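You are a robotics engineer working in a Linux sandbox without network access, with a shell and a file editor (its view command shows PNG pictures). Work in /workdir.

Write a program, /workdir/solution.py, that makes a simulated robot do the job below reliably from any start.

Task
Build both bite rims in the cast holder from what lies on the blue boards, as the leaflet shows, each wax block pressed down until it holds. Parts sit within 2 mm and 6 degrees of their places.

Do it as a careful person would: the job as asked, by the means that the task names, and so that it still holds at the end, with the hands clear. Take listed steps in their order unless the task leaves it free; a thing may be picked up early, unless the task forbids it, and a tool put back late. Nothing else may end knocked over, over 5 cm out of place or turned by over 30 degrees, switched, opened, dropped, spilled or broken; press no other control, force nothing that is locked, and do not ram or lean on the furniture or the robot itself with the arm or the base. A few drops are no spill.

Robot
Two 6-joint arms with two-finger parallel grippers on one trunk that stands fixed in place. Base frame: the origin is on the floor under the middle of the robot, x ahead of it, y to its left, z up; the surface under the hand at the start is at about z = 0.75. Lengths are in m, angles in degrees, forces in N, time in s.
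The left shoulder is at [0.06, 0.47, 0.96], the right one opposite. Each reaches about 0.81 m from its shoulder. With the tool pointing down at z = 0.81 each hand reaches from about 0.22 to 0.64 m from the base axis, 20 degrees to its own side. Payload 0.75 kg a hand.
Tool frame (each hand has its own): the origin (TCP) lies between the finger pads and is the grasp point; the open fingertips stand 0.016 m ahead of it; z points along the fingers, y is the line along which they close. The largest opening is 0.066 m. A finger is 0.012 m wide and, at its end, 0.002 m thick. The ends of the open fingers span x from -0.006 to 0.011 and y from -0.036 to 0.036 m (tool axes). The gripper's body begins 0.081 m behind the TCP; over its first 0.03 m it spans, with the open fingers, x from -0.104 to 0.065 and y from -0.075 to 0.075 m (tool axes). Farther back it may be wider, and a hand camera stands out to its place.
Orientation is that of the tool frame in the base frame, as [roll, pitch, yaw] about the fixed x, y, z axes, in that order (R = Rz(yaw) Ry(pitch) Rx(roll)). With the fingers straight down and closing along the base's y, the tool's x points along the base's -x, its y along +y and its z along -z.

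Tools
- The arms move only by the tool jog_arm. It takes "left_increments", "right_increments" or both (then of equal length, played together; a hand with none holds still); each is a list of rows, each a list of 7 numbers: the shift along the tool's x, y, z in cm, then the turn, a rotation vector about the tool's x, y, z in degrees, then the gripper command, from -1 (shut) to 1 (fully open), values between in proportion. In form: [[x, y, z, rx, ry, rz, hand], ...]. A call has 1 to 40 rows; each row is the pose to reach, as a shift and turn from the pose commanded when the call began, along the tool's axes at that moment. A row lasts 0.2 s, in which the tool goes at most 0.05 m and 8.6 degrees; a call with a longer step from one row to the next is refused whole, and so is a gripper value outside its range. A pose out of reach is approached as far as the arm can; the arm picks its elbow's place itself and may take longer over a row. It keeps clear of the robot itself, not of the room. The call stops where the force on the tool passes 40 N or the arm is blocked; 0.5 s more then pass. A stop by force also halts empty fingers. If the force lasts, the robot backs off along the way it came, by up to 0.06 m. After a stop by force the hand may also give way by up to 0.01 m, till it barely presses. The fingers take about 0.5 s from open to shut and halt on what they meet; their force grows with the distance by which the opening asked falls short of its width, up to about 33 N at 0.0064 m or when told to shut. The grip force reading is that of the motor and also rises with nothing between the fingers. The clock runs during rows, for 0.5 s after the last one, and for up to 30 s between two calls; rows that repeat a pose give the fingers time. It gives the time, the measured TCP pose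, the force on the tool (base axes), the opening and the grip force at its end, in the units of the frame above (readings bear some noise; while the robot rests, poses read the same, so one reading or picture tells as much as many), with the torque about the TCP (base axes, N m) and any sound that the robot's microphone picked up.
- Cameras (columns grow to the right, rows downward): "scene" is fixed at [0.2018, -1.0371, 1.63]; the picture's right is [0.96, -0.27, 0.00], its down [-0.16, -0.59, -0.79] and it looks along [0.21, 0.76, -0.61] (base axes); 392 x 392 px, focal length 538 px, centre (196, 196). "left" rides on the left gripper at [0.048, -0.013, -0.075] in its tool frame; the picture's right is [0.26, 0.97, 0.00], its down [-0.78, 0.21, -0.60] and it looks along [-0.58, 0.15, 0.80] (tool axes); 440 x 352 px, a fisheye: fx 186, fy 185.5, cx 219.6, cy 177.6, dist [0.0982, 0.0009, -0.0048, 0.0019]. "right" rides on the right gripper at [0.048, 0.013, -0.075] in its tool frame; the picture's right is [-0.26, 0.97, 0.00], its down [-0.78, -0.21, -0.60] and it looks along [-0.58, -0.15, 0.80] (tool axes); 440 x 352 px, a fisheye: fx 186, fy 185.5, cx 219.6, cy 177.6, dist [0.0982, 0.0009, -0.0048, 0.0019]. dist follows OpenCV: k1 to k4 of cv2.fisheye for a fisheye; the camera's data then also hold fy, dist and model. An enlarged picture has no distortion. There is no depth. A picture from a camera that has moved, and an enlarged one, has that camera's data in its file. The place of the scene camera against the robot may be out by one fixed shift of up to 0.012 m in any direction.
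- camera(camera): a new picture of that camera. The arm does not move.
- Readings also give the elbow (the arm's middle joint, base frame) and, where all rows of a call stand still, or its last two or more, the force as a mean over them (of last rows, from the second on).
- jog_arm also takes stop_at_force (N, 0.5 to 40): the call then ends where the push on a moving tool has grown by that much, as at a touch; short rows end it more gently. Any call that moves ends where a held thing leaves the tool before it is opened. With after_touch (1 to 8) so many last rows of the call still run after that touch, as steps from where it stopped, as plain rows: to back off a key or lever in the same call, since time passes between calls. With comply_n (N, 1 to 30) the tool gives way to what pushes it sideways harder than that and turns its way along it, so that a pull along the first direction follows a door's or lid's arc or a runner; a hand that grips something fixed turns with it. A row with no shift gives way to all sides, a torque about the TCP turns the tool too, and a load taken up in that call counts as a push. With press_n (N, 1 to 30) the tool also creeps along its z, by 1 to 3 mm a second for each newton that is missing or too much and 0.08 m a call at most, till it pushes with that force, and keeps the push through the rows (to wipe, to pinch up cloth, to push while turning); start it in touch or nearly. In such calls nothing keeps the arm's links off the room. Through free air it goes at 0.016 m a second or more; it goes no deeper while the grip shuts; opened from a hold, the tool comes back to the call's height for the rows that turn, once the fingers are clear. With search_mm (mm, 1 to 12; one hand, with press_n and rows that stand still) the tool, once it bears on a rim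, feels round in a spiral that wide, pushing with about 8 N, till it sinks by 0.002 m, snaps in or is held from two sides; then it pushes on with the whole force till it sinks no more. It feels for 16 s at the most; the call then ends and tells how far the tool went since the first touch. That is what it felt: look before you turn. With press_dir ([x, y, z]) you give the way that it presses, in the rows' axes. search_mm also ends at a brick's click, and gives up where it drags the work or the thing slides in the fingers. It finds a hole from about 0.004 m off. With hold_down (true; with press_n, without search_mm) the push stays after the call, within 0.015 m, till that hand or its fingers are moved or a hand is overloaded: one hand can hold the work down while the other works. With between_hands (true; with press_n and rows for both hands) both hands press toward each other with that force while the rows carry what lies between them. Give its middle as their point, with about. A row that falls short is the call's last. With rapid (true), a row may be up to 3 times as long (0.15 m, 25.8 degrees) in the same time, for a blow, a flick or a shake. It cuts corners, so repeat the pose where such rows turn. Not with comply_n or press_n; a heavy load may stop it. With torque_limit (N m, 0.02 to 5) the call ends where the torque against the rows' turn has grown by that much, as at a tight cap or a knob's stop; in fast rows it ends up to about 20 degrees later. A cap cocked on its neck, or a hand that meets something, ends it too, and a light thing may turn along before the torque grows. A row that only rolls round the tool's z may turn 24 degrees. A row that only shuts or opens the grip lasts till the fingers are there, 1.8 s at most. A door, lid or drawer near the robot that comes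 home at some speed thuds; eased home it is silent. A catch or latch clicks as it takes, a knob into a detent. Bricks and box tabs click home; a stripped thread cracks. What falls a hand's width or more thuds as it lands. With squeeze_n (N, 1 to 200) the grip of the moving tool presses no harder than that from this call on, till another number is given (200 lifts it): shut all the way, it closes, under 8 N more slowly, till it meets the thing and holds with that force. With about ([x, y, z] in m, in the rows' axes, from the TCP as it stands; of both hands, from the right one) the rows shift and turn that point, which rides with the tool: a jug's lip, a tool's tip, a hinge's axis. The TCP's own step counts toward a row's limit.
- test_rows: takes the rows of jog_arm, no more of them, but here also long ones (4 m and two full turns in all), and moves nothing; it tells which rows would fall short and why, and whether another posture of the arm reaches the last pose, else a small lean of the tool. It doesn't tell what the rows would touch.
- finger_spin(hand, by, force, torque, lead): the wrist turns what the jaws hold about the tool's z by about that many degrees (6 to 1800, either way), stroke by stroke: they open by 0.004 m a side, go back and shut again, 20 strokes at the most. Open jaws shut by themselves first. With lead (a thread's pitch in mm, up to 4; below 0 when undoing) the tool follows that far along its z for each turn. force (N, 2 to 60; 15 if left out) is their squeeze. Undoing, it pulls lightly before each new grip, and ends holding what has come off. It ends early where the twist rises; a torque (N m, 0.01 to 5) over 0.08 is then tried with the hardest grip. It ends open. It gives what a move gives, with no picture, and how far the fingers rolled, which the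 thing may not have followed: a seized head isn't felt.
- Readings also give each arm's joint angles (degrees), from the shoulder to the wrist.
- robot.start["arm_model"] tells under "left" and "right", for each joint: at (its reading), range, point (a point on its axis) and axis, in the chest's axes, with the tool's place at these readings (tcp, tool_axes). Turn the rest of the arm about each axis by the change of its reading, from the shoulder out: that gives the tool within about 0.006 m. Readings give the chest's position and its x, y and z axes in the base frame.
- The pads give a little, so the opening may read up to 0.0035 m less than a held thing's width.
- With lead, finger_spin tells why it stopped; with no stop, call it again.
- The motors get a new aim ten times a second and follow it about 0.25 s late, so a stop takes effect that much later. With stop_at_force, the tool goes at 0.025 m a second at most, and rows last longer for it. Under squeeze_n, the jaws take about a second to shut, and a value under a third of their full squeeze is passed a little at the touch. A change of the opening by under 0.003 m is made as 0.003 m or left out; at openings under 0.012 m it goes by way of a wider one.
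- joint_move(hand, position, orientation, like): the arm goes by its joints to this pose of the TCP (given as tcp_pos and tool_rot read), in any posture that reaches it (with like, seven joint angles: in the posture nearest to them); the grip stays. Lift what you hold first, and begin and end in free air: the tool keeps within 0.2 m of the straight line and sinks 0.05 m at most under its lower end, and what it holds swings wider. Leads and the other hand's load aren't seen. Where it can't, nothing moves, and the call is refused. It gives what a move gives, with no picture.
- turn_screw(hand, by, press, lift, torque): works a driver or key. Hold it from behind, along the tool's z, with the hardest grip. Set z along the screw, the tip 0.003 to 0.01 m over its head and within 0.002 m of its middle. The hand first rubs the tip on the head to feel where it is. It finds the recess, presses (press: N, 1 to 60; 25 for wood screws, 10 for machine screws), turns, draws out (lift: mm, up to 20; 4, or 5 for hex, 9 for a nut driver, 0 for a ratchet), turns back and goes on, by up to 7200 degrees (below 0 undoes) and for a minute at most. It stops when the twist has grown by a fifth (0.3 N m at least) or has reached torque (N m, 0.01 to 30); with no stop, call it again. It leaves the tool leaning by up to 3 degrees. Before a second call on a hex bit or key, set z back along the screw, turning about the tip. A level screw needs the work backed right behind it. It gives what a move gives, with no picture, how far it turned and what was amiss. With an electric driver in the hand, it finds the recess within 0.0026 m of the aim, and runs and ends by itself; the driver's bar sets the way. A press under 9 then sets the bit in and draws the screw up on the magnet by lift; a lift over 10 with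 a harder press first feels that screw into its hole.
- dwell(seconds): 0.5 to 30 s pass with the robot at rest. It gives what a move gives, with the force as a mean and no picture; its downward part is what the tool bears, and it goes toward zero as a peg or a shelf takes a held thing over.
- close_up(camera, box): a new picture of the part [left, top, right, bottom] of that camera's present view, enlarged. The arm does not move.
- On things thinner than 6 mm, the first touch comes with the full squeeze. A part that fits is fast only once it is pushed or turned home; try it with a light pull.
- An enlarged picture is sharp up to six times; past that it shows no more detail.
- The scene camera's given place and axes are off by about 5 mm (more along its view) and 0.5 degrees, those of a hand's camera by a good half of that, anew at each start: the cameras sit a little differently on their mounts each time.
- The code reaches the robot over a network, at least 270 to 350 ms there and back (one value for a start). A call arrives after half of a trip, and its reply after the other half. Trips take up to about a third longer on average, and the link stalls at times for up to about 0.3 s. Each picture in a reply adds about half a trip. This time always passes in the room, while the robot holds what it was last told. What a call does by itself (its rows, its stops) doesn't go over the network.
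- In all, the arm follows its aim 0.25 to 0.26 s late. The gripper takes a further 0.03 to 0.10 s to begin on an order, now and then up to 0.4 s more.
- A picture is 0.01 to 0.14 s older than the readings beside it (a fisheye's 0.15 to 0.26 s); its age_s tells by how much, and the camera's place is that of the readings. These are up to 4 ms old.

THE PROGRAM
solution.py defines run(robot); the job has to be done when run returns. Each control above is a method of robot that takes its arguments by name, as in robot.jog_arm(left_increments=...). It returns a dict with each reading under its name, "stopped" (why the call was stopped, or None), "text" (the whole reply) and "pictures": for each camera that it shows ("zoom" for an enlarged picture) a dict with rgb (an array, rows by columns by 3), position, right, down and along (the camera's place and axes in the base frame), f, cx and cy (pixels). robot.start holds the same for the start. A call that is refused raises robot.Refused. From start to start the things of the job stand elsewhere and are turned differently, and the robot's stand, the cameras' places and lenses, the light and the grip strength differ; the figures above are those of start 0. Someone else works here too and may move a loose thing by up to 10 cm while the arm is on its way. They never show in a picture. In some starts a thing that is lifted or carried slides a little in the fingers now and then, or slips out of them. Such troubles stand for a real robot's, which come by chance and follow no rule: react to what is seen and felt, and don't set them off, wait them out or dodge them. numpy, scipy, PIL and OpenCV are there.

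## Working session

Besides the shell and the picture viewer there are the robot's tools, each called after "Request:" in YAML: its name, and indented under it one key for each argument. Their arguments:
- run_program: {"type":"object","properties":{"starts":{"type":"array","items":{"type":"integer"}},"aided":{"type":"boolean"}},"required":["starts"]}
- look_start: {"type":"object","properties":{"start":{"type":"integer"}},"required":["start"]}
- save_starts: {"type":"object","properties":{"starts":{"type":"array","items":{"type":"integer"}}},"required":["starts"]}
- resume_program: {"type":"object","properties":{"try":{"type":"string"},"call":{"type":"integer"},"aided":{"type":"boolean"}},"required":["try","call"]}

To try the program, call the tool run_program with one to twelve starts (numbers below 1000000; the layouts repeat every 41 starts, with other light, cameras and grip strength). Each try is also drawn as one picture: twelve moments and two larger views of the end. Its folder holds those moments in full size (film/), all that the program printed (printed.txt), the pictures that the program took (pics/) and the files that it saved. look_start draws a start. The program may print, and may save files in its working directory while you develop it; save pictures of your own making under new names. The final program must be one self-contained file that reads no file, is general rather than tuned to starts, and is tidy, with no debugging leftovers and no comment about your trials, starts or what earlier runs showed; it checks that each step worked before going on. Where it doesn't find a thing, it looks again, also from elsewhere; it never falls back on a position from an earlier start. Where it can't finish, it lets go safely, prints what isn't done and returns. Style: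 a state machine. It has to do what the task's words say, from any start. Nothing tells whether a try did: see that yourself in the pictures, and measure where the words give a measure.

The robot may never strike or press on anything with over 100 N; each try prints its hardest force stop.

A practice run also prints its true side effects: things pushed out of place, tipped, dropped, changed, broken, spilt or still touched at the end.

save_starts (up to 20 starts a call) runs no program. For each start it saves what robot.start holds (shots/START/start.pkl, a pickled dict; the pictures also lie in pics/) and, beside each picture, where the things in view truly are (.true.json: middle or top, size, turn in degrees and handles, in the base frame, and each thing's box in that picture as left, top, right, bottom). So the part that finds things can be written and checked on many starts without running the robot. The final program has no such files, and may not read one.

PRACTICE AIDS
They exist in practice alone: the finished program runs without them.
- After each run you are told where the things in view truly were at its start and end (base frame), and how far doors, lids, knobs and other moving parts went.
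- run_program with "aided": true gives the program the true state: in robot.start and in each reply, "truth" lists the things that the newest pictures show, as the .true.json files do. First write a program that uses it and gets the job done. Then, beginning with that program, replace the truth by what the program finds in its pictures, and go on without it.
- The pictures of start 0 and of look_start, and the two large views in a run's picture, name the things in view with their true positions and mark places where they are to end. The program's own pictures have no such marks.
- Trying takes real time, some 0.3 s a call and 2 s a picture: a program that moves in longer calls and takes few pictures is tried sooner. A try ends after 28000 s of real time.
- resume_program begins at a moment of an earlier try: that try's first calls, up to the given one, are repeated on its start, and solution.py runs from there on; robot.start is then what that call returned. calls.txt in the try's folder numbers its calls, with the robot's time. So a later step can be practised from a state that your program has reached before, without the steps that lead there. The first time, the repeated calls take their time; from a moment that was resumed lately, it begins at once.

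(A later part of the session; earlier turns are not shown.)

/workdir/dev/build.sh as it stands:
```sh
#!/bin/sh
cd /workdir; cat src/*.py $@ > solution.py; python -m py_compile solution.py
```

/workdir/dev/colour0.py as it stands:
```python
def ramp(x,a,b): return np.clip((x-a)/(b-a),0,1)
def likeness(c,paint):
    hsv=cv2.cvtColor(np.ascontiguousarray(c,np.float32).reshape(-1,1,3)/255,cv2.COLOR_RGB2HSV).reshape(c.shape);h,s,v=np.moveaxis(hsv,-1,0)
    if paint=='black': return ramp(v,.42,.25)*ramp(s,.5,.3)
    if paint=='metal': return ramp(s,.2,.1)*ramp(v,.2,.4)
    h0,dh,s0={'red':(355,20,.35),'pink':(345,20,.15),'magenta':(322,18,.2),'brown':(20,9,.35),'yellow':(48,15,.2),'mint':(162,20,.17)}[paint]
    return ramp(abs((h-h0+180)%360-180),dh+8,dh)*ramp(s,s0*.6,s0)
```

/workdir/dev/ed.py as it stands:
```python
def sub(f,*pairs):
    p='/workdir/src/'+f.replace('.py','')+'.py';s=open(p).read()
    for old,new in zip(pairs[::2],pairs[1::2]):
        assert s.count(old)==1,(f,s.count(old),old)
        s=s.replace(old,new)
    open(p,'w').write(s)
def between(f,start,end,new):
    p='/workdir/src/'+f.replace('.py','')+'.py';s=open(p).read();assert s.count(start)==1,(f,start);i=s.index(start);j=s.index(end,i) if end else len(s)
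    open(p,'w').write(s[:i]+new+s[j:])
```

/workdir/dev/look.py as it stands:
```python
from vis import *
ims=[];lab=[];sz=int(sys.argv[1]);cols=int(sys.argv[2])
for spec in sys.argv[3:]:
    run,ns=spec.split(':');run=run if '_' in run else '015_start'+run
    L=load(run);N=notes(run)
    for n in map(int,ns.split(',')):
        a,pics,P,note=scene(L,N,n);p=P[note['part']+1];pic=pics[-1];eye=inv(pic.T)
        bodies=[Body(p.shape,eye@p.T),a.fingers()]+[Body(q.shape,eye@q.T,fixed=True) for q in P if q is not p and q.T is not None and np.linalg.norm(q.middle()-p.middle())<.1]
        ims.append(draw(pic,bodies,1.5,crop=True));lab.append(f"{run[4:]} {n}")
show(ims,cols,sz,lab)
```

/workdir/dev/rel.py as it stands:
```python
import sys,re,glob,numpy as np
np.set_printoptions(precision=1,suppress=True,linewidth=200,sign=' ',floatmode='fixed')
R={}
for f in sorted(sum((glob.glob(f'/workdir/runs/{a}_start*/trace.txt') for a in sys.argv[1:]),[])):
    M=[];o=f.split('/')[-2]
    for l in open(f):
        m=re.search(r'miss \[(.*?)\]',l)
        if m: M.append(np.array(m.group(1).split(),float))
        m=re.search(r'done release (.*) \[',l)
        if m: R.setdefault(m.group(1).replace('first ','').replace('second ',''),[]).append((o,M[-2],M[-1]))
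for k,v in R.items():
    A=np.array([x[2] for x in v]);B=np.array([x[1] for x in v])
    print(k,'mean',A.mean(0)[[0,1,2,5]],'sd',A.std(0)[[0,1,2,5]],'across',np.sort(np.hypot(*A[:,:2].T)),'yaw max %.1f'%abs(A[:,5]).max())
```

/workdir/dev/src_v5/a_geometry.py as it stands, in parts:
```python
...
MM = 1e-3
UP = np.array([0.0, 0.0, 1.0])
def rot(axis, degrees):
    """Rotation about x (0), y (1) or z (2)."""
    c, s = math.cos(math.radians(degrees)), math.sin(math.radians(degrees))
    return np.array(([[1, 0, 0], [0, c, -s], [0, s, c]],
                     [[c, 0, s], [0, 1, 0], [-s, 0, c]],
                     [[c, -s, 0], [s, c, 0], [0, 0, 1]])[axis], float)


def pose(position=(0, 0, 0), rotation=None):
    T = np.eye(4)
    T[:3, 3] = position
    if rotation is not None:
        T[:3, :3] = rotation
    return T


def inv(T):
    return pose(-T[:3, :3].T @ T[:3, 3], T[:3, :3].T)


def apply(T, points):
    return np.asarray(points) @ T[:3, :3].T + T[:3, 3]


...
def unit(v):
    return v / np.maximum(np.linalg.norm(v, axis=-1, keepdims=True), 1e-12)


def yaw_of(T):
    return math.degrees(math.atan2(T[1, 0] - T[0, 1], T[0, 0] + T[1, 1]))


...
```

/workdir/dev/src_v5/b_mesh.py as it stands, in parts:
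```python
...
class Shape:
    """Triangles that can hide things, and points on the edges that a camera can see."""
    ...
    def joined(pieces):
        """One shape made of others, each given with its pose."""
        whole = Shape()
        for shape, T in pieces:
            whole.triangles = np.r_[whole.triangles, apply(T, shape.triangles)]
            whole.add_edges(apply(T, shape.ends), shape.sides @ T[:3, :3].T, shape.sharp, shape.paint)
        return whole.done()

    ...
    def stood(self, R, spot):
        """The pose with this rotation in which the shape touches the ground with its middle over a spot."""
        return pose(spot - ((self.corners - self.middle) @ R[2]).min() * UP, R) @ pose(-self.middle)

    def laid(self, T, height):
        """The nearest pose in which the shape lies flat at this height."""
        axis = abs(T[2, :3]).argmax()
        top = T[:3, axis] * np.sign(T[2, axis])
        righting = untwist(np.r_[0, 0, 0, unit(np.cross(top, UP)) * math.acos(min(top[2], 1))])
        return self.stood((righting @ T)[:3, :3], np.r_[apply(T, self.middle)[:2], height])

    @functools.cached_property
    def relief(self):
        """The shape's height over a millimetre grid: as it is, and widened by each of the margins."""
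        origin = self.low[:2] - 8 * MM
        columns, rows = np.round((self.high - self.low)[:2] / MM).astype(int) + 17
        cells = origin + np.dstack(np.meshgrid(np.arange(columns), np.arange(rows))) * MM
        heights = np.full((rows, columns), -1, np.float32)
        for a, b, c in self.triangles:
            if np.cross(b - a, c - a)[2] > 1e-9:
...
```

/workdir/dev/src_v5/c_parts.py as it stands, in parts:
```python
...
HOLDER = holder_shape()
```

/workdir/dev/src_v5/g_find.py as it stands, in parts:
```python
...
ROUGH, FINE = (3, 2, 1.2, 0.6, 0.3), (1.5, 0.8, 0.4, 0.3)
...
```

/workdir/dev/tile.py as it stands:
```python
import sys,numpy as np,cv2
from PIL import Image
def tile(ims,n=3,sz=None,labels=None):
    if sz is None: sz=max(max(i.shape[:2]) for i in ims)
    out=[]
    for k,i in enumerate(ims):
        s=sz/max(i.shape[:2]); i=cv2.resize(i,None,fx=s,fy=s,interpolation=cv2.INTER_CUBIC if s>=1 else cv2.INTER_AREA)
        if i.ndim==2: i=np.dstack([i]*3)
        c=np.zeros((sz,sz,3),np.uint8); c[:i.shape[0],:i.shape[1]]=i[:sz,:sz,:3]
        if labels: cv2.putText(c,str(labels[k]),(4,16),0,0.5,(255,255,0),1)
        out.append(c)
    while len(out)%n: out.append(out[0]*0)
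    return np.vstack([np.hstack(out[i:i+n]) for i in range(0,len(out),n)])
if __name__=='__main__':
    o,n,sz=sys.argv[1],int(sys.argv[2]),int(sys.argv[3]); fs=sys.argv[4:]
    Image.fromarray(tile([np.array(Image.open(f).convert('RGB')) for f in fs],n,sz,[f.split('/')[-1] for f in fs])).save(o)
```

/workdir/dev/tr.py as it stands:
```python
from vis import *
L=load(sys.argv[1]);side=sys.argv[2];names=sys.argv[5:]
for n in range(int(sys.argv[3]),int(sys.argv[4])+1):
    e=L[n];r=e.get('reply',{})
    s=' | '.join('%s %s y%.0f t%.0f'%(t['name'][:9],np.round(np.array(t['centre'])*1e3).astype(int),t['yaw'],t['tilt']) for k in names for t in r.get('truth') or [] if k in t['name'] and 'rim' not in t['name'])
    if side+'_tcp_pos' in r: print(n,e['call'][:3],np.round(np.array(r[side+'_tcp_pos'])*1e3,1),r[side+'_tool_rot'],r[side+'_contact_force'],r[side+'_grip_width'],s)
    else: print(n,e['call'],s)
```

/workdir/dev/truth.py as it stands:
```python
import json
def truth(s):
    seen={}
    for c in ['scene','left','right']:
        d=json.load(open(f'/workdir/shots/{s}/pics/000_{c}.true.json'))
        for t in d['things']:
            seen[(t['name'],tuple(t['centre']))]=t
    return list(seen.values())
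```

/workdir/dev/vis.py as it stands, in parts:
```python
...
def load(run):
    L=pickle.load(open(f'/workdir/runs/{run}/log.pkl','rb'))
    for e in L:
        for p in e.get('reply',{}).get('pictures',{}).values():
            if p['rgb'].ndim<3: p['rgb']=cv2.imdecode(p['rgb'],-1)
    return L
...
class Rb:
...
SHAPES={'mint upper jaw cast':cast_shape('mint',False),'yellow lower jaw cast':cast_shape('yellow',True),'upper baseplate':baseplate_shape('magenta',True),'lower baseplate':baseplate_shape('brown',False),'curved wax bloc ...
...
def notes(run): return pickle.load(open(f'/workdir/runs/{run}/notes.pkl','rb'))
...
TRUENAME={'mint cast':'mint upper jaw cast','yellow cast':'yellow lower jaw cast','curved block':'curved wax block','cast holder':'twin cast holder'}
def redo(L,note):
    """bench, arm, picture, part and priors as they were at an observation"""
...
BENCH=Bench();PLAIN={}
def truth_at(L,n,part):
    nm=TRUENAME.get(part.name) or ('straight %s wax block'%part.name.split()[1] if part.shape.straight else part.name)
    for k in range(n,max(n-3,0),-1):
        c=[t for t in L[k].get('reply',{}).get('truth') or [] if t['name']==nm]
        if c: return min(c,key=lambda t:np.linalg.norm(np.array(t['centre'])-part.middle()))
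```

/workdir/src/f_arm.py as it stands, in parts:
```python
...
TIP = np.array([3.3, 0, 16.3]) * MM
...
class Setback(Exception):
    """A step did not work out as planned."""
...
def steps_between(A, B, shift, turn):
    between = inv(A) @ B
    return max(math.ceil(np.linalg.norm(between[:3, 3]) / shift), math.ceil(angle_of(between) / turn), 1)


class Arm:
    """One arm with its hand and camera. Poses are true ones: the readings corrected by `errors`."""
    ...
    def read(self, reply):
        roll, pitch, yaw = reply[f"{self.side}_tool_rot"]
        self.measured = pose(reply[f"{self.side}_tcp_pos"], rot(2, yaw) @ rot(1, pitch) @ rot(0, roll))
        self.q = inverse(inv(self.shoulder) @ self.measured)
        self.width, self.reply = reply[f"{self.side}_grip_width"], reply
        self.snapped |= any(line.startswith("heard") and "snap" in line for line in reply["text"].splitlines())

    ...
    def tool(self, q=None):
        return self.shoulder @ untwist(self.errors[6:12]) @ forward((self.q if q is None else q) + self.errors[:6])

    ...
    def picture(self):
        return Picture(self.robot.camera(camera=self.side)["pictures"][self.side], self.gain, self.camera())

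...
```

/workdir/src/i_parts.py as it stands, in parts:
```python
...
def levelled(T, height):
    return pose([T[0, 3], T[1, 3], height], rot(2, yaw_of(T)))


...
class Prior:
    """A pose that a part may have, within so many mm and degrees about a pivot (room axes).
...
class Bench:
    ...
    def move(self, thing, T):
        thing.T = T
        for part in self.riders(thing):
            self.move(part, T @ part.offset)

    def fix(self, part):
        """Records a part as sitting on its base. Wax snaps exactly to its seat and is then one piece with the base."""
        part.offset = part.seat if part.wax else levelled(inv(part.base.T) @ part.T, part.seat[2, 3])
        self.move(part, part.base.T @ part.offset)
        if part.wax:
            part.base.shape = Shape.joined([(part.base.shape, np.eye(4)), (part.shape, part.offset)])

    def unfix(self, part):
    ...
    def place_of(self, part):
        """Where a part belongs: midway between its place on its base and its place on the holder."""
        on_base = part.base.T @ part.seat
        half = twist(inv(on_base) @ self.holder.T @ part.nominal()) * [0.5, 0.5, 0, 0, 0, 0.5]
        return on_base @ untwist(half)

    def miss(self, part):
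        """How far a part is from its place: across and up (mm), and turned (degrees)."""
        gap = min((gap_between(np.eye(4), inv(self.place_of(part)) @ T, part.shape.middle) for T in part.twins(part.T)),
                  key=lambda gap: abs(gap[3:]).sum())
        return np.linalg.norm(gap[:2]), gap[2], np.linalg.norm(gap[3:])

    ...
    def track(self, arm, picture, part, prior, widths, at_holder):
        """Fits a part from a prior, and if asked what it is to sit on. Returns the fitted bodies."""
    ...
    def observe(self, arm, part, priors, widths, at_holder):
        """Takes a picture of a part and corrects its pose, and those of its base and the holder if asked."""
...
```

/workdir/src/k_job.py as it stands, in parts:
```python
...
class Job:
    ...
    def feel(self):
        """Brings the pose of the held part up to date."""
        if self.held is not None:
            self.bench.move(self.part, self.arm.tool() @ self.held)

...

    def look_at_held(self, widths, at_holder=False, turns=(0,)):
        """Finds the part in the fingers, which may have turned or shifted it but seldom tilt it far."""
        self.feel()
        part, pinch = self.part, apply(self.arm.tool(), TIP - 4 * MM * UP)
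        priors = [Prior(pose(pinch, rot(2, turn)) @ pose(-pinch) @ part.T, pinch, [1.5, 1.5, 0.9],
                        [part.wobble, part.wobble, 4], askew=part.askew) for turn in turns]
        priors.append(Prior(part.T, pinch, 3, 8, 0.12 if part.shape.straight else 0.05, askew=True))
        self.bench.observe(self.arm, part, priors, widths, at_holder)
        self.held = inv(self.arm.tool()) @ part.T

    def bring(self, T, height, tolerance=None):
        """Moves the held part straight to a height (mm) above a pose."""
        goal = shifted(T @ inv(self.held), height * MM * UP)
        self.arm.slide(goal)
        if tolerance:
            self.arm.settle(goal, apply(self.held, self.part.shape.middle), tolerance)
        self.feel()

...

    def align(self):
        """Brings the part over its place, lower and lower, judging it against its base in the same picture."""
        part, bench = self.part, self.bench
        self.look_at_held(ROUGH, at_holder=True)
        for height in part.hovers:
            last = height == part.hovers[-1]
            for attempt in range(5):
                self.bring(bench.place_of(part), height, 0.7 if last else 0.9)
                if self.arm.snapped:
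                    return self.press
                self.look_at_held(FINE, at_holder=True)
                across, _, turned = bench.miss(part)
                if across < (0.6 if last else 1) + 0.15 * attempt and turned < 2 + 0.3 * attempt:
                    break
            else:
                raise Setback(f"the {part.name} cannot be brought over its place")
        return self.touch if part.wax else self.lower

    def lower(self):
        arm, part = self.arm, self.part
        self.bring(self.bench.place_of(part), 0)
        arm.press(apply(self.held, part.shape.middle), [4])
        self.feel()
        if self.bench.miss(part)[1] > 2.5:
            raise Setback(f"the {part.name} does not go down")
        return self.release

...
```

```bash
cd /workdir/dev; cat cmds.py; python cmds.py 020_start50 left 180 184 | cut -c1-200; python tr.py 020_start50 left 179 186 curved upper\ base; for s in 42 45 60 82; do grep -B1 "done release curved\|done release .* red" ../runs/020_start$s/trace.txt | grep obs | sed 's/.*err\[\(.*\)miss/\1 miss/' | cut -c1-110; echo; done
```

```text
from vis import *
def commands(L,side):
    """per call: commanded joints per row, and measured q after"""
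    a=Arm(Rb(L),side);aim=None;out={}
    for n,e in enumerate(L):
        r=e.get('reply')
        if not r or side+'_tcp_pos' not in r: continue
        if e['call']=='joint_move' and e['kw']['hand']==side:
            ro=e['kw']['orientation'];aim=pose(e['kw']['position'],rot(2,ro[2])@rot(1,ro[1])@rot(0,ro[0]))
        a.read(r)
        if e['call']=='jog_arm' and side+'_increments' in e['kw']:
            P=[aim@untwist(np.array(x[:6])*spread(10,1)) for x in e['kw'][side+'_increments']]
            out[n]=(inverse(inv(a.shoulder)@np.array(P)),a.q.copy(),r)
            aim=a.measured if r['stopped'] else P[-1]
    return out
if __name__=='__main__':
    L=load(sys.argv[1]);side=sys.argv[2];C=commands(L,side)
    for n in range(int(sys.argv[3]),int(sys.argv[4])+1):
        if n in C:
            c,q,r=C[n];print(n,'q',q,'cmd-q-sag last',c[-1]-q-Arm.sag(q),'prev',c[-2]-q-Arm.sag(q),'z %.1f'%(r[side+'_tcp_pos'][2]*1e3))
180 q [-46.49  52.87  51.57  25.91  55.09 119.97] cmd-q-sag last [-0.02  0.77 -1.08 -0.11  0.63  0.16] prev [-0.14 -0.16 -0.72  0.05  0.45  0.06] z 847.6
182 q [-41.56  66.89  22.55   6.14  75.52 141.8 ] cmd-q-sag last [ -0.05   6.94 -10.63  -0.41   6.     0.4 ] prev [  0.07   7.57 -10.31  -0.69   5.81   0.62] z 834.0
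183 q [-41.6   66.66  13.72   6.06  81.93 142.63] cmd-q-sag last [ 0.04  3.02 -1.81 -0.1   1.37  0.38] prev [ 0.04  3.65 -1.49 -0.39  1.18  0.6 ] z 885.0
179 close_up curved wa [377 235 798] y144 t1 | upper bas [563  38 782] y157 t0
180 jog [552.2  55.4 847.6] [177.1, -30.9, 3.2] [1.9, -3.6, 0.0] 0.0104 curved wa [570  49 835] y162 t18 | upper bas [563  38 782] y157 t0
181 close_up curved wa [570  49 835] y162 t18 | upper bas [563  38 782] y157 t0
182 jog [560.8  53.5 834. ] [175.5, -15.6, -3.5] [17.6, -16.5, -2.1] 0.0104 curved wa [569  49 816] y157 t2 | upper bas [563  38 782] y157 t0
183 jog [563.8  50.5 885. ] [173.9, -17.7, -3.2] [-0.7, 2.2, -2.6] 0.0104 curved wa [569  49 863] y157 t5 | upper bas [563  38 782] y157 t0
184 joi [562.9  51.1 889.9] [173.8, -17.7, -3.1] [-17.0, 16.4, 6.5] 0.0104 curved wa [569  49 871] y157 t5 | upper bas [563  38 782] y157 t0
185 jog [538.3 152.2 789.5] [177.0, -12.6, 20.1] [-5.4, 4.2, -2.1] 0.0104 curved wa [552 150 772] y-180 t0 | upper bas [563  38 782] y157 t0
186 close_up curved wa [552 150 772] y-180 t0 | upper bas [563  38 782] y157 t0
-2.6  1.6 -0.5] yaw  0.2 tilt 0.2/0.0  miss [-0.3  0.5  0.1  0.2  0.3  1.3] H err[-2.5  1.9 -0.5] 
-2.9  1.2  1.0] yaw  0.7 tilt 0.5/0.0  miss [ 0.3  0.6  0.3 -0.2  0.2 -0.4] H err[-2.9  1.0  0.4] 
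-3.4  1.7  0.9] yaw  0.8 tilt 0.1/0.0  miss [ 0.2  0.7  0.9 -0.2 -0.1  1.0] H err[-2.9  1.7 -0.2] 

-0.5  1.6  0.3] yaw  0.1 tilt 0.3/0.0  miss [ 0.1  0.1  0.1  0.0  0.2 -2.0] H err[-1.0  1.7  0.1] 
-1.1  2.1  0.5] yaw -0.0 tilt 0.3/0.0  miss [-0.5  0.1  0.4  0.0  0.2  0.3] H err[-1.0  1.8  0.1] 
-1.0  2.4  0.2] yaw  0.1 tilt 0.3/0.0  miss [-0.7 -0.0  0.1 -0.1  0.3  0.5] H err[-0.8  2.1  0.0] 

 1.8  0.8  0.1] yaw -0.2 tilt 0.1/0.0  miss [-0.2 -0.3  0.5 -0.2 -0.1 -1.7] H err[ 1.9  1.5 -0.3] 
 3.1  2.5  0.3] yaw  0.5 tilt 0.2/0.0  miss [-0.5 -0.5  0.0  0.1 -0.2  1.5] H err[ 2.8  2.9  0.1] 
 1.8  2.3 -0.1] yaw  0.7 tilt 0.1/0.0  miss [ 0.3 -1.1  0.3  0.3 -0.2  1.8] H err[ 2.1  2.6 -0.5] 

 0.5 -0.3  0.5] yaw  0.5 tilt 0.4/0.0  miss [ 0.8  0.5 -0.1  0.2 -0.3  2.9] H err[ 0.9 -0.6  0.6] 
 0.5 -0.9  0.2] yaw  0.9 tilt 0.3/0.0  miss [ 0.1 -0.1  0.3  0.2 -0.0 -3.3] H err[ 0.8 -0.5  0.1] 
 0.9 -0.3  0.2] yaw  0.2 tilt 0.1/0.0  miss [-0.1 -0.1 -0.1  0.3  0.2 -0.3] H err[ 0.8 -0.1  0.4] 
```

```bash
cd /workdir/dev; cat >> rel.py <<'E'
for k in ('curved block','red block','pink block'):
    v=R[k];A=np.array([x[2] for x in v]);B=np.array([x[1] for x in v]);d=(A-B)[:,5]
    print(k,'before sd %.1f after sd %.1f change sd %.1f'%(B[:,5].std(),A[:,5].std(),d.std()),'tilt before',np.sort(np.hypot(*B[:,3:5].T))[-5:])
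    for i in np.argsort(-abs(A[:,5]))[:5]: print('   ',v[i][0],B[i],A[i])
E
python rel.py 019 020 | tail -18; grep -n -B14 "done release first red" ../runs/020_start82/trace.txt | cut -c1-170
```

```text
curved block before sd 0.7 after sd 1.2 change sd 1.0 tilt before [ 0.6  0.8  1.0  1.5  1.8]
    020_start82 [-0.6  0.0  2.5  0.4  0.2  0.1] [ 0.8  0.5 -0.1  0.2 -0.3  2.9]
    019_start59 [-0.0  0.3  1.0 -0.4  0.1 -0.1] [ 0.0 -0.6 -0.2  0.1 -0.1  2.1]
    020_start45 [ 1.0  0.0  2.3  0.2 -0.6 -1.3] [ 0.1  0.1  0.1  0.0  0.2 -2.0]
    020_start60 [ 0.7 -0.4  2.2 -0.3  0.0 -0.7] [-0.2 -0.3  0.5 -0.2 -0.1 -1.7]
    020_start57 [-0.2  0.1  1.5 -0.1 -0.3 -0.0] [-1.1  0.0  0.3 -0.1 -0.2 -1.6]
red block before sd 0.6 after sd 1.0 change sd 1.1 tilt before [ 0.5  0.5  0.5  0.6  0.7]
    020_start82 [-0.8 -0.3  0.6  0.1  0.3  1.6] [ 0.1 -0.1  0.3  0.2 -0.0 -3.3]
    019_start44 [-0.9  0.7 -0.6 -0.1  0.1  0.8] [-0.3  0.7 -0.0 -0.1 -0.4  2.9]
    020_start46 [ 0.2 -0.9  1.4 -0.1 -0.1  0.5] [ 0.3 -0.3  0.3  0.1  0.3  2.1]
    019_start59 [-0.3  0.2  2.6  0.3  0.1 -0.0] [-0.5 -1.0  0.6  0.3  0.2 -1.8]
    020_start51 [ 0.4 -0.1  1.0  0.1  0.1  0.2] [ 0.6  0.4  0.1 -0.1 -0.2  1.8]
pink block before sd 0.5 after sd 0.8 change sd 0.7 tilt before [ 0.4  0.4  0.5  0.6  0.8]
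    019_start41 [ 0.3  1.7 -0.2  0.3  0.1  1.3] [ 0.5  1.1  0.5  0.1  0.2  1.7]
    019_start41 [ 1.0 -1.7  1.7  0.6 -0.0  0.8] [ 0.5 -1.7  1.2  0.2 -0.2  1.7]
    019_start52 [-0.4  0.5  1.4  0.1  0.2  0.2] [-0.5 -0.2  0.3 -0.1  0.1  1.6]
    019_start53 [-0.0 -0.4 -1.0 -0.5 -0.6  0.1] [-0.2 -0.5 -0.4 -0.2 -0.0 -1.4]
    020_start46 [ 0.6 -0.4  1.4  0.1 -0.1 -0.2] [ 0.4  0.4 -1.4  0.2  0.2  1.2]
86- 250  568     obs *73 74 48 54 s [76]  err[ 0.4 -0.1  0.2] yaw -0.1 tilt 0.0/0.0
87- 252  573     obs *77 77 s [78]  err[ 0.4  0.2  0.2] yaw -0.1 tilt 0.0/0.0
88- 255  580     settle 2 calls [ 0.7 -0.0  0.4  1.3  0.9  0.2]
89- 256  581     grip 0.0 -> 9.0
90- 258  584     obs 61 *62 61 62 s [70]  err[ 1.1  0.1 -0.1] yaw  2.0 tilt 0.1/0.0 held [-0.5  0.4  0.6 -0.5 -1.1 -2.2]
91- 260  589     obs *52 52 s [60, 75, 79]  err[ 1.2 -0.5 -0.4] yaw  3.2 tilt 0.3/0.0 miss [-1.3  0.5 40.2 -0.4  0.2 -0.4] H err[ 0.9 -0.1 -0.2] 
92- 262  592     obs *52 52 s [60, 75, 75]  err[ 0.7 -0.3 -0.6] yaw  4.4 tilt 0.1/0.0 miss [-0.9  0.1 14.9 -0.2  0.1  0.7] H err[ 0.8 -0.5 -0.3] 
93- 264  597     settle 1 calls [-0.1  0.6 -0.8  0.7  0.2  0.0]
94- 265  597     obs *56 56 s [64, 73, 76]  err[ 0.6 -0.5 -0.5] yaw  3.5 tilt 0.6/1.0 miss [-0.0 -0.3  1.9 -0.5 -0.4  0.1] H err[ 0.8 -0.4 -0.3] 
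95- 267  600     obs *55 53 s [66, 72, 77]  err[ 0.7 -0.5 -0.8] yaw  5.1 tilt 0.3/0.0 miss [-0.8 -0.3  0.6  0.1  0.3  1.6] H err[ 0.8 -0.4 -0.2] 
96- 269  603    !! heard: snap
97- 270  605     press 2 [4.66, 3.97, 14.8]
98- 271  607     grip 19.0 -> 19.0
99- 273  609     obs *68 69 70 s [73, 75, 79]  err[ 0.5 -0.9  0.2] yaw  0.9 tilt 0.3/0.0 miss [ 0.1 -0.1  0.3  0.2 -0.0 -3.3] H err[ 0.8 -0.5  0.1] 
100: 273  609 done release first red block [456.6 -66.6 792.9]
```

```bash
cd /workdir/dev; cat > heldyaw.py <<'E'
from vis import *
R=[]
for f in sorted(sum((glob.glob(f'/workdir/runs/{a}_start*/notes.pkl') for a in sys.argv[1:]),[])):
    run=f.split('/')[-2];L=pickle.load(open(f'/workdir/runs/{run}/log.pkl','rb'));N=notes(run)
    L[0]['reply']['pictures']={k:dict(v,rgb=cv2.imdecode(v['rgb'],-1)) for k,v in L[0]['reply']['pictures'].items()}
    arms={s:Arm(Rb(L),s) for s in('left','right')}
    for x in N:
        p=BENCH.parts[x['part']]
        if not(x['at_holder'] and x['held'] is not None and p.shape.straight): continue
        p.T=x['T'][x['part']+1];BENCH.holder.T=x['T'][0];t=truth_at(L,x['n'],p);h=truth_at(L,x['n'],BENCH.holder)
        if not t or not h: continue
        a=arms[x['side']];a.errors=x['errors'];k=x['n']
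        while L[k]['call'] in('camera','close_up'): k-=1
        a.read(L[k]['reply']);T=a.tool();w=lambda v,m=90:(v+m/2)%m-m/2
        he=w(yaw_of(x['T'][0])-h['yaw']);pad=np.degrees(np.arctan2(T[1,1],T[0,1]))
        R.append((run,x['n'],x['side'][0],p.name,a.width*1e3,w(yaw_of(p.T)-t['yaw'])-he,w(pad-t['yaw'])-he))
A=np.array([r[4:] for r in R])
for nm,m in(('across',A[:,0]<12),('ends',A[:,0]>12)):
    print(nm,m.sum(),'vision sd %.2f max %.1f'%(A[m,1].std(),abs(A[m,1]).max()),'pads mean %.2f sd %.2f max %.1f'%(A[m,2].mean(),A[m,2].std(),abs(A[m,2]).max()))
for c in(1,2):
    for i in np.argsort(-abs(A[:,c]))[:10]: print(R[i][:4],A[i])
    print()
E
python heldyaw.py 019 020; python look.py 400 4 020_start82:258,260,262,267
```

```text
across 405 vision sd 1.06 max 4.8 pads mean -0.01 sd 0.47 max 1.5
ends 24 vision sd 0.44 max 1.0 pads mean 0.16 sd 0.50 max 1.3
('020_start82', 267, 'r', 'first red block') [ 9.    4.82 -0.2 ]
('020_start82', 262, 'r', 'first red block') [9.   4.19 0.59]
('020_start82', 265, 'r', 'first red block') [9.   3.32 0.01]
('020_start82', 260, 'r', 'first red block') [9.   3.05 0.53]
('020_start46', 345, 'l', 'second red block') [ 8.7  -2.75 -1.47]
('019_start53', 503, 'r', 'first pink block') [8.8  2.65 0.73]
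('020_start46', 337, 'l', 'second red block') [ 8.7  -2.47 -1.36]
('019_start56', 220, 'l', 'first red block') [ 8.8  -2.45 -0.5 ]
('020_start46', 340, 'l', 'second red block') [ 8.7  -2.41 -1.21]
('020_start46', 347, 'l', 'second red block') [ 8.7  -2.39 -1.02]

('020_start46', 345, 'l', 'second red block') [ 8.7  -2.75 -1.47]
('020_start46', 337, 'l', 'second red block') [ 8.7  -2.47 -1.36]
('020_start42', 406, 'l', 'first pink block') [28.1  -0.02  1.34]
('020_start42', 404, 'l', 'first pink block') [28.1   0.01  1.29]
('019_start47', 419, 'r', 'first red block') [ 8.9  -0.72 -1.28]
('019_start52', 424, 'r', 'second pink block') [ 8.7   0.87 -1.22]
('020_start46', 340, 'l', 'second red block') [ 8.7  -2.41 -1.21]
('020_start43', 374, 'r', 'second pink block') [ 8.7   0.56 -1.16]
('019_start47', 417, 'r', 'first red block') [ 8.9  -0.31 -1.14]
('020_start42', 299, 'r', 'second red block') [9.   0.82 1.14]
```

View /workdir/view/a.png

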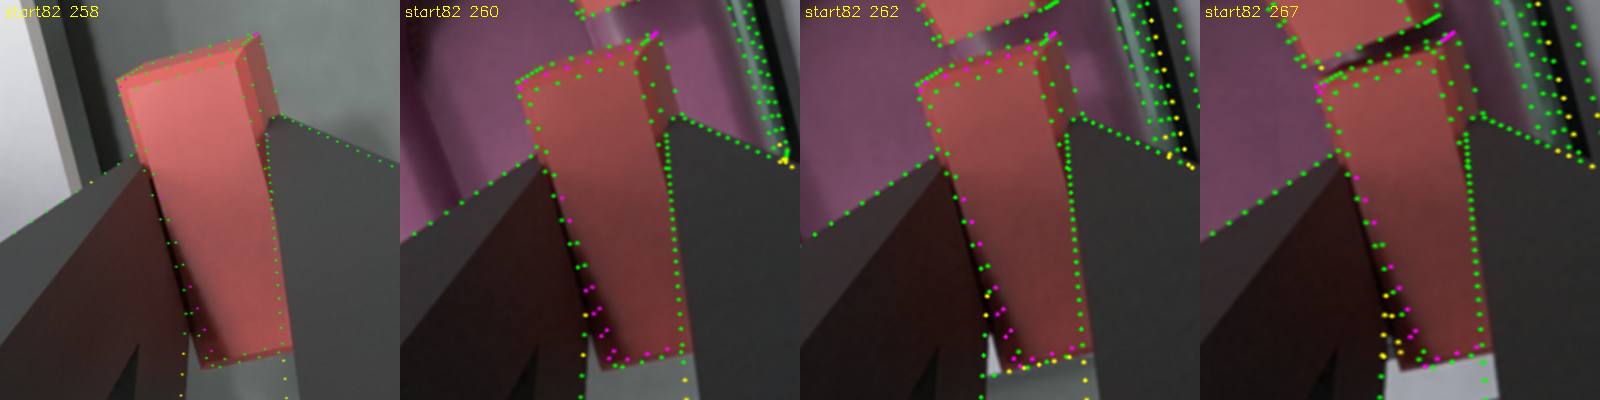

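```bash
cd /workdir/dev; cat > moved.py <<'E'
from vis import *
JOBS=set(TRUENAME.values())|set(SHAPES)
for f in sorted(sum((glob.glob(f'/workdir/runs/{a}_start*/log.pkl') for a in sys.argv[1:]),[])):
    L=pickle.load(open(f,'rb'));last={};out=[]
    for n,e in enumerate(L):
        tr=e.get('reply',{}).get('truth') or [];names=[t['name'] for t in tr]
        for t in tr:
            k=t['name']
            if k in JOBS-{'twin cast holder'} or 'centre' not in t or not any(w in k for w in('holder','board','bowl','snuffer','spatula','scale','rim','leaflet','knife','mat','torch','burner')) or 'button' in k: continue
            c=np.array(t['centre'])
            if k in last and 1.3e-3<np.linalg.norm(c-last[k][0])<.03: out.append((k,last[k][1],n,((c-last[k][0])*1e3).round()))
            if k not in last or np.linalg.norm(c-last[k][0])>1.3e-3: last[k]=[c,n]
            last[k][1]=n
    print(f.split('/')[-2],out)
E
python moved.py 019 020; grep -A12 "hold mint" ../runs/020_start82/trace.txt | cut -c1-150 | head -14
```

```text
019_start41 [('green mixing bowl', 134, 135, array([ 4., -1., -1.])), ('green mixing bowl', 136, 137, array([4., 0., 1.])), ('left bite rim board', 381, 382, array([ 4., -1.,  0.]))]
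019_start44 []
019_start46 []
019_start47 [('left bite rim board', 311, 312, array([ 1., -1.,  0.]))]
019_start49 []
019_start52 []
019_start53 []
019_start54 []
019_start55 []
019_start56 []
019_start58 []
019_start59 []
020_start42 [('left bite rim board', 182, 183, array([0., 2., 0.])), ('left bite rim board', 189, 190, array([ 1., -1.,  0.]))]
020_start43 []
020_start45 []
020_start46 []
020_start48 [('left bite rim board', 173, 174, array([ 3., -2.,  0.]))]
020_start50 []
020_start51 []
020_start56 []
020_start57 []
020_start60 []
020_start82 [('green mixing bowl', 111, 112, array([ 1., -1.,  0.]))]
020_start88 [('left bite rim board', 179, 180, array([ 1., -1.,  0.]))]
 107  210   hold mint cast left w 58 lean -6 q [ -16.4   40.8   84.3   -8.8   56.1 -107.0] cost 0.0+12.8
 109  218     obs 61 *75 s [81]  err[ 0.7  0.2  3.1] yaw  0.0 tilt 7.3/8.0
 111  222     obs 55 *73 s [78]  err[ 0.3 -0.1  3.2] yaw  0.1 tilt 7.3/8.0
 113  226     grip 0.0 -> 57.4
 115  228     obs 66 *66 63 63 s [73]  err[ 1.0  0.1  2.3] yaw  0.9 tilt 7.1/8.0 held [ 0.4 -0.0 -0.8  0.2  0.1  0.1]
 115  228   stage [ 520.0  330.0  761.3] 180 0
 118  240     obs *63 63 s [71]  err[ 0.6  0.6  3.6] yaw  0.8 tilt 0.1/1.0 held [ 0.4  0.0 -1.1  0.3  0.0  0.2]
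 121  247     grip 67.0 -> 66.0
 123  249     obs *73 74 s [79]  err[ 0.6  0.8  3.5] yaw -0.0 tilt 0.2/0.0
 123  249 done set_down mint cast [ 521.6  329.8  764.5]
 123  249   hold mint cast left w 58 lean -32 q [ -3.9  41.4  91.9 -42.3  52.5 -67.3] cost 1.4+4.3
 126  263     obs *74 75 s [78]  err[ 0.4  0.9  3.4] yaw  0.3 tilt 0.1/0.0
 128  267     obs *77 78 s [81]  err[ 0.5  0.7  3.3] yaw  0.2 tilt 0.4/0.0
 129  269     settle 1 calls [ 0.8  1.1  0.1  0.3  0.0 -0.1]
```

```bash
cd /workdir/dev; cat > /tmp/e2.py <<'E'
import sys; sys.path.insert(0,'/workdir/dev')
from ed import *
sub('a_geometry','''def yaw_of(T):''','''def turned(T, rotation, pivot):
    """A pose turned about a point of the room."""
    return pose(pivot, rotation) @ pose(-pivot) @ T


def squaring(T, direction):
    """The least rotation that brings one of a pose's axes along a direction."""
    along = direction @ T[:3, :3]
    n = abs(along).argmax()
    axis = unit(np.cross(T[:3, n] * np.sign(along[n]), direction))
    return cv2.Rodrigues(axis * math.acos(min(abs(along[n]), 1)))[0]


def yaw_of(T):''')
between('b_mesh','        axis = abs(T[2, :3]).argmax()','    @functools.cached_property','''        return self.stood(squaring(T, UP) @ T[:3, :3], np.r_[apply(T, self.middle)[:2], height])

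''')
between('k_job','    def look_at_held','        self.bench.observe(self.arm, part, priors','''    def look_at_held(self, widths, at_holder=False, turns=(0,)):
        """Finds the part in the fingers, which may have turned or shifted it but seldom tilt it far.

        A straight block lies flat against the pads, so it cannot swivel between them."""
        self.feel()
        part, tool = self.part, self.arm.tool()
        pinch, poses, swivel = apply(tool, TIP - 4 * MM * UP), [rot(2, turn) for turn in turns], 4
        if part.shape.straight:
            poses, swivel = [squaring(part.T, tool[:3, 1])], 0.2
        poses = [turned(part.T, R, pinch) for R in poses]
        priors = [Prior(T, pinch, [1.5, 1.5, 0.9], [part.wobble, part.wobble, swivel], askew=part.askew) for T in poses]
        priors.append(Prior(poses[0], pinch, 3, [8, 8, 2 * swivel], 0.12 if part.shape.straight else 0.05, askew=True))
''')
sub('i_parts','''        """Records a part as sitting on its base. Wax snaps exactly to its seat and is then one piece with the base."""
        part.offset = part.seat if part.wax else levelled(inv(part.base.T) @ part.T, part.seat[2, 3])
        self.move(part, part.base.T @ part.offset)
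        if part.wax:
            part.base.shape = Shape.joined([(part.base.shape, np.eye(4)), (part.shape, part.offset)])
''','''        """Records a part as sitting on its base. The snap centres wax on its seat and makes it one with the base."""
        part.offset = levelled(inv(part.base.T) @ part.T, part.seat[2, 3])
        if part.wax:
            part.offset = turned(part.seat, part.offset[:3, :3], apply(part.seat, part.shape.middle))
            part.base.shape = Shape.joined([(part.base.shape, np.eye(4)), (part.shape, part.offset)])
        self.move(part, part.base.T @ part.offset)
''')
E
python /tmp/e2.py; grep -n "turned" ../src/*.py | cut -c1-140
cat > /tmp/hb.py <<'E'
import sys; sys.path.insert(0,'/workdir/dev')
from vis import *
R=[]
for run in sys.argv[1:]:
    L=load(run);N=notes(run)
    for x in N:
        if not(x['at_holder'] and x['held'] is not None and BENCH.parts[x['part']].shape.straight): continue
        b,a,pic,p,pr=redo(L,x);t=truth_at(L,x['n'],p);h=truth_at(L,x['n'],b.holder)
        if not t or not h: continue
        w=lambda v,m=90:(v+m/2)%m-m/2
        def err(P,H): return [*((apply(P,p.shape.middle)-t['centre']-(apply(H,HOLDER.middle)-h['centre']))*1e3),w(yaw_of(P)-t['yaw'])-w(yaw_of(H)-h['yaw'])]
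        old=err(p.T,x['T'][0]);tool=a.tool();pinch=apply(tool,TIP-4*MM*UP)
        T=turned(pr[0].T,squaring(pr[0].T,tool[:3,1]),pinch)
        f=b.track(a,pic,p,Prior(T,pinch,[1.5,1.5,.9],[.8,.8,.2]),FINE,True)
        R.append(old+err(pic.T@f[p].T,pic.T@f[b.holder].T)+[f[p].score])
R=np.array(R);print(len(R),R.mean(0),R.std(0),abs(R).max(0),np.sort(R[:,-1])[:8],sep='\n')
E
OMP_NUM_THREADS=1 python /tmp/hb.py 020_start82 020_start46 020_start42 020_start43 020_start45 & OMP_NUM_THREADS=1 python /tmp/hb.py 020_start60 020_start88 020_start50 020_start56 020_start57; wait
```

```text
../src/a_geometry.py:52:def turned(T, rotation, pivot):
../src/a_geometry.py:53:    """A pose turned about a point of the room."""
../src/i_parts.py:251:            part.offset = turned(part.seat, part.offset[:3, :3], apply(part.seat, part.shape.middle))
../src/i_parts.py:269:        """How far a part is from its place: across and up (mm), and turned (degrees)."""
../src/k_job.py:77:        """Finds the part in the fingers, which may have turned or shifted it but seldom tilt it far.
../src/k_job.py:85:        poses = [turned(part.T, R, pinch) for R in poses]
../src/k_job.py:271:                across, _, turned = bench.miss(part)
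../src/k_job.py:272:                if across < (0.6 if last else 1) + 0.15 * attempt and turned < 2 + 0.3 * attempt:
../src/k_job.py:293:            across, _, turned = bench.miss(part)
../src/k_job.py:294:            if self.arm.snapped or across < 1.1 + 0.15 * attempt and turned < 3 + 0.3 * attempt:
79
[ 0.07 -0.03 -0.28 -0.01  0.07 -0.02 -0.29 -0.09  0.6 ]
[0.59 0.45 0.42 0.91 0.59 0.44 0.41 0.41 0.05]
[1.39 1.2  1.25 2.24 1.39 1.17 1.24 1.08 0.71]
[0.5  0.51 0.51 0.51 0.52 0.52 0.52 0.53]
80
[ 0.07  0.13 -0.26  0.02  0.03  0.13 -0.24 -0.08  0.64]
[0.47 0.55 0.51 1.27 0.48 0.56 0.51 0.64 0.04]
[1.08 1.25 1.42 4.82 1.09 1.36 1.4  1.5  0.75]
[0.56 0.57 0.57 0.57 0.57 0.58 0.58 0.59]
```

```bash
cd /workdir/dev; cat > /tmp/e3.py <<'E'
import sys; sys.path.insert(0,'/workdir/dev')
from ed import *
between('k_job','    def align(self)','    def lower(self)','''    def align(self):
        """Brings the part over its place, lower and lower, judging it against its base in the same picture."""
        part, bench, planned = self.part, self.bench, self.held
        self.look_at_held(ROUGH, at_holder=True)
        for height in part.hovers:
            last = height == part.hovers[-1]
            for attempt in range(5):
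                if steps_between(planned, self.held, 4 * MM, 7) > 1:
                    raise Setback(f"the {part.name} has slid in the fingers")
                self.bring(bench.place_of(part), height, 0.7 if last else 0.9)
                if self.arm.snapped:
                    return self.press
                self.look_at_held(FINE, at_holder=True)
                across, _, angle = bench.miss(part)
                if across < (0.6 if last else 1) + 0.15 * attempt and angle < 2 + 0.3 * attempt:
                    break
            else:
                raise Setback(f"the {part.name} cannot be brought over its place")
        return self.touch if part.wax else self.lower

''')
sub('k_job','across, _, turned = bench','across, _, angle = bench','and turned < 3 + 0.3 * attempt','and angle < 2.5 + 0.3 * attempt')
E
python /tmp/e3.py; cd ..; sh dev/build.sh dev/hook.py; python dev/lint.py | grep -v "unused local"; cd dev; python plantest.py 0 5
```

```text
unused globals {'run'}
unused methods/attrs set()
long lines [] lines 1846
0  | l58:-8 l58:-32 e47 c5 | l55:-32 e47 c4 | r10:24 e73 c3 | l10:-8 r10:-16 e74 c0 | r10:-16 e82 c0 | r58:-8 e61 c0 | r55:-8 e61 c0 | r29:-24(10) e82 c4 | r10:-8 e65 c0 11s
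5  | l58:-8 l58:-40 e51 c6 | l55:-8 l55:-40 e51 c5 | l10:-8 l10:-40 e57 c6 | l10:-40(7) e46 c6 | r10:24 l10:-32 e51 c3 | r58:16 l58:-24 e58 c1 | r55:-8 l55:-24 e58 c1 | r10:-8 l10:-24 e54 c2 | r29:8 l10:-24 e64 c1 14s
```

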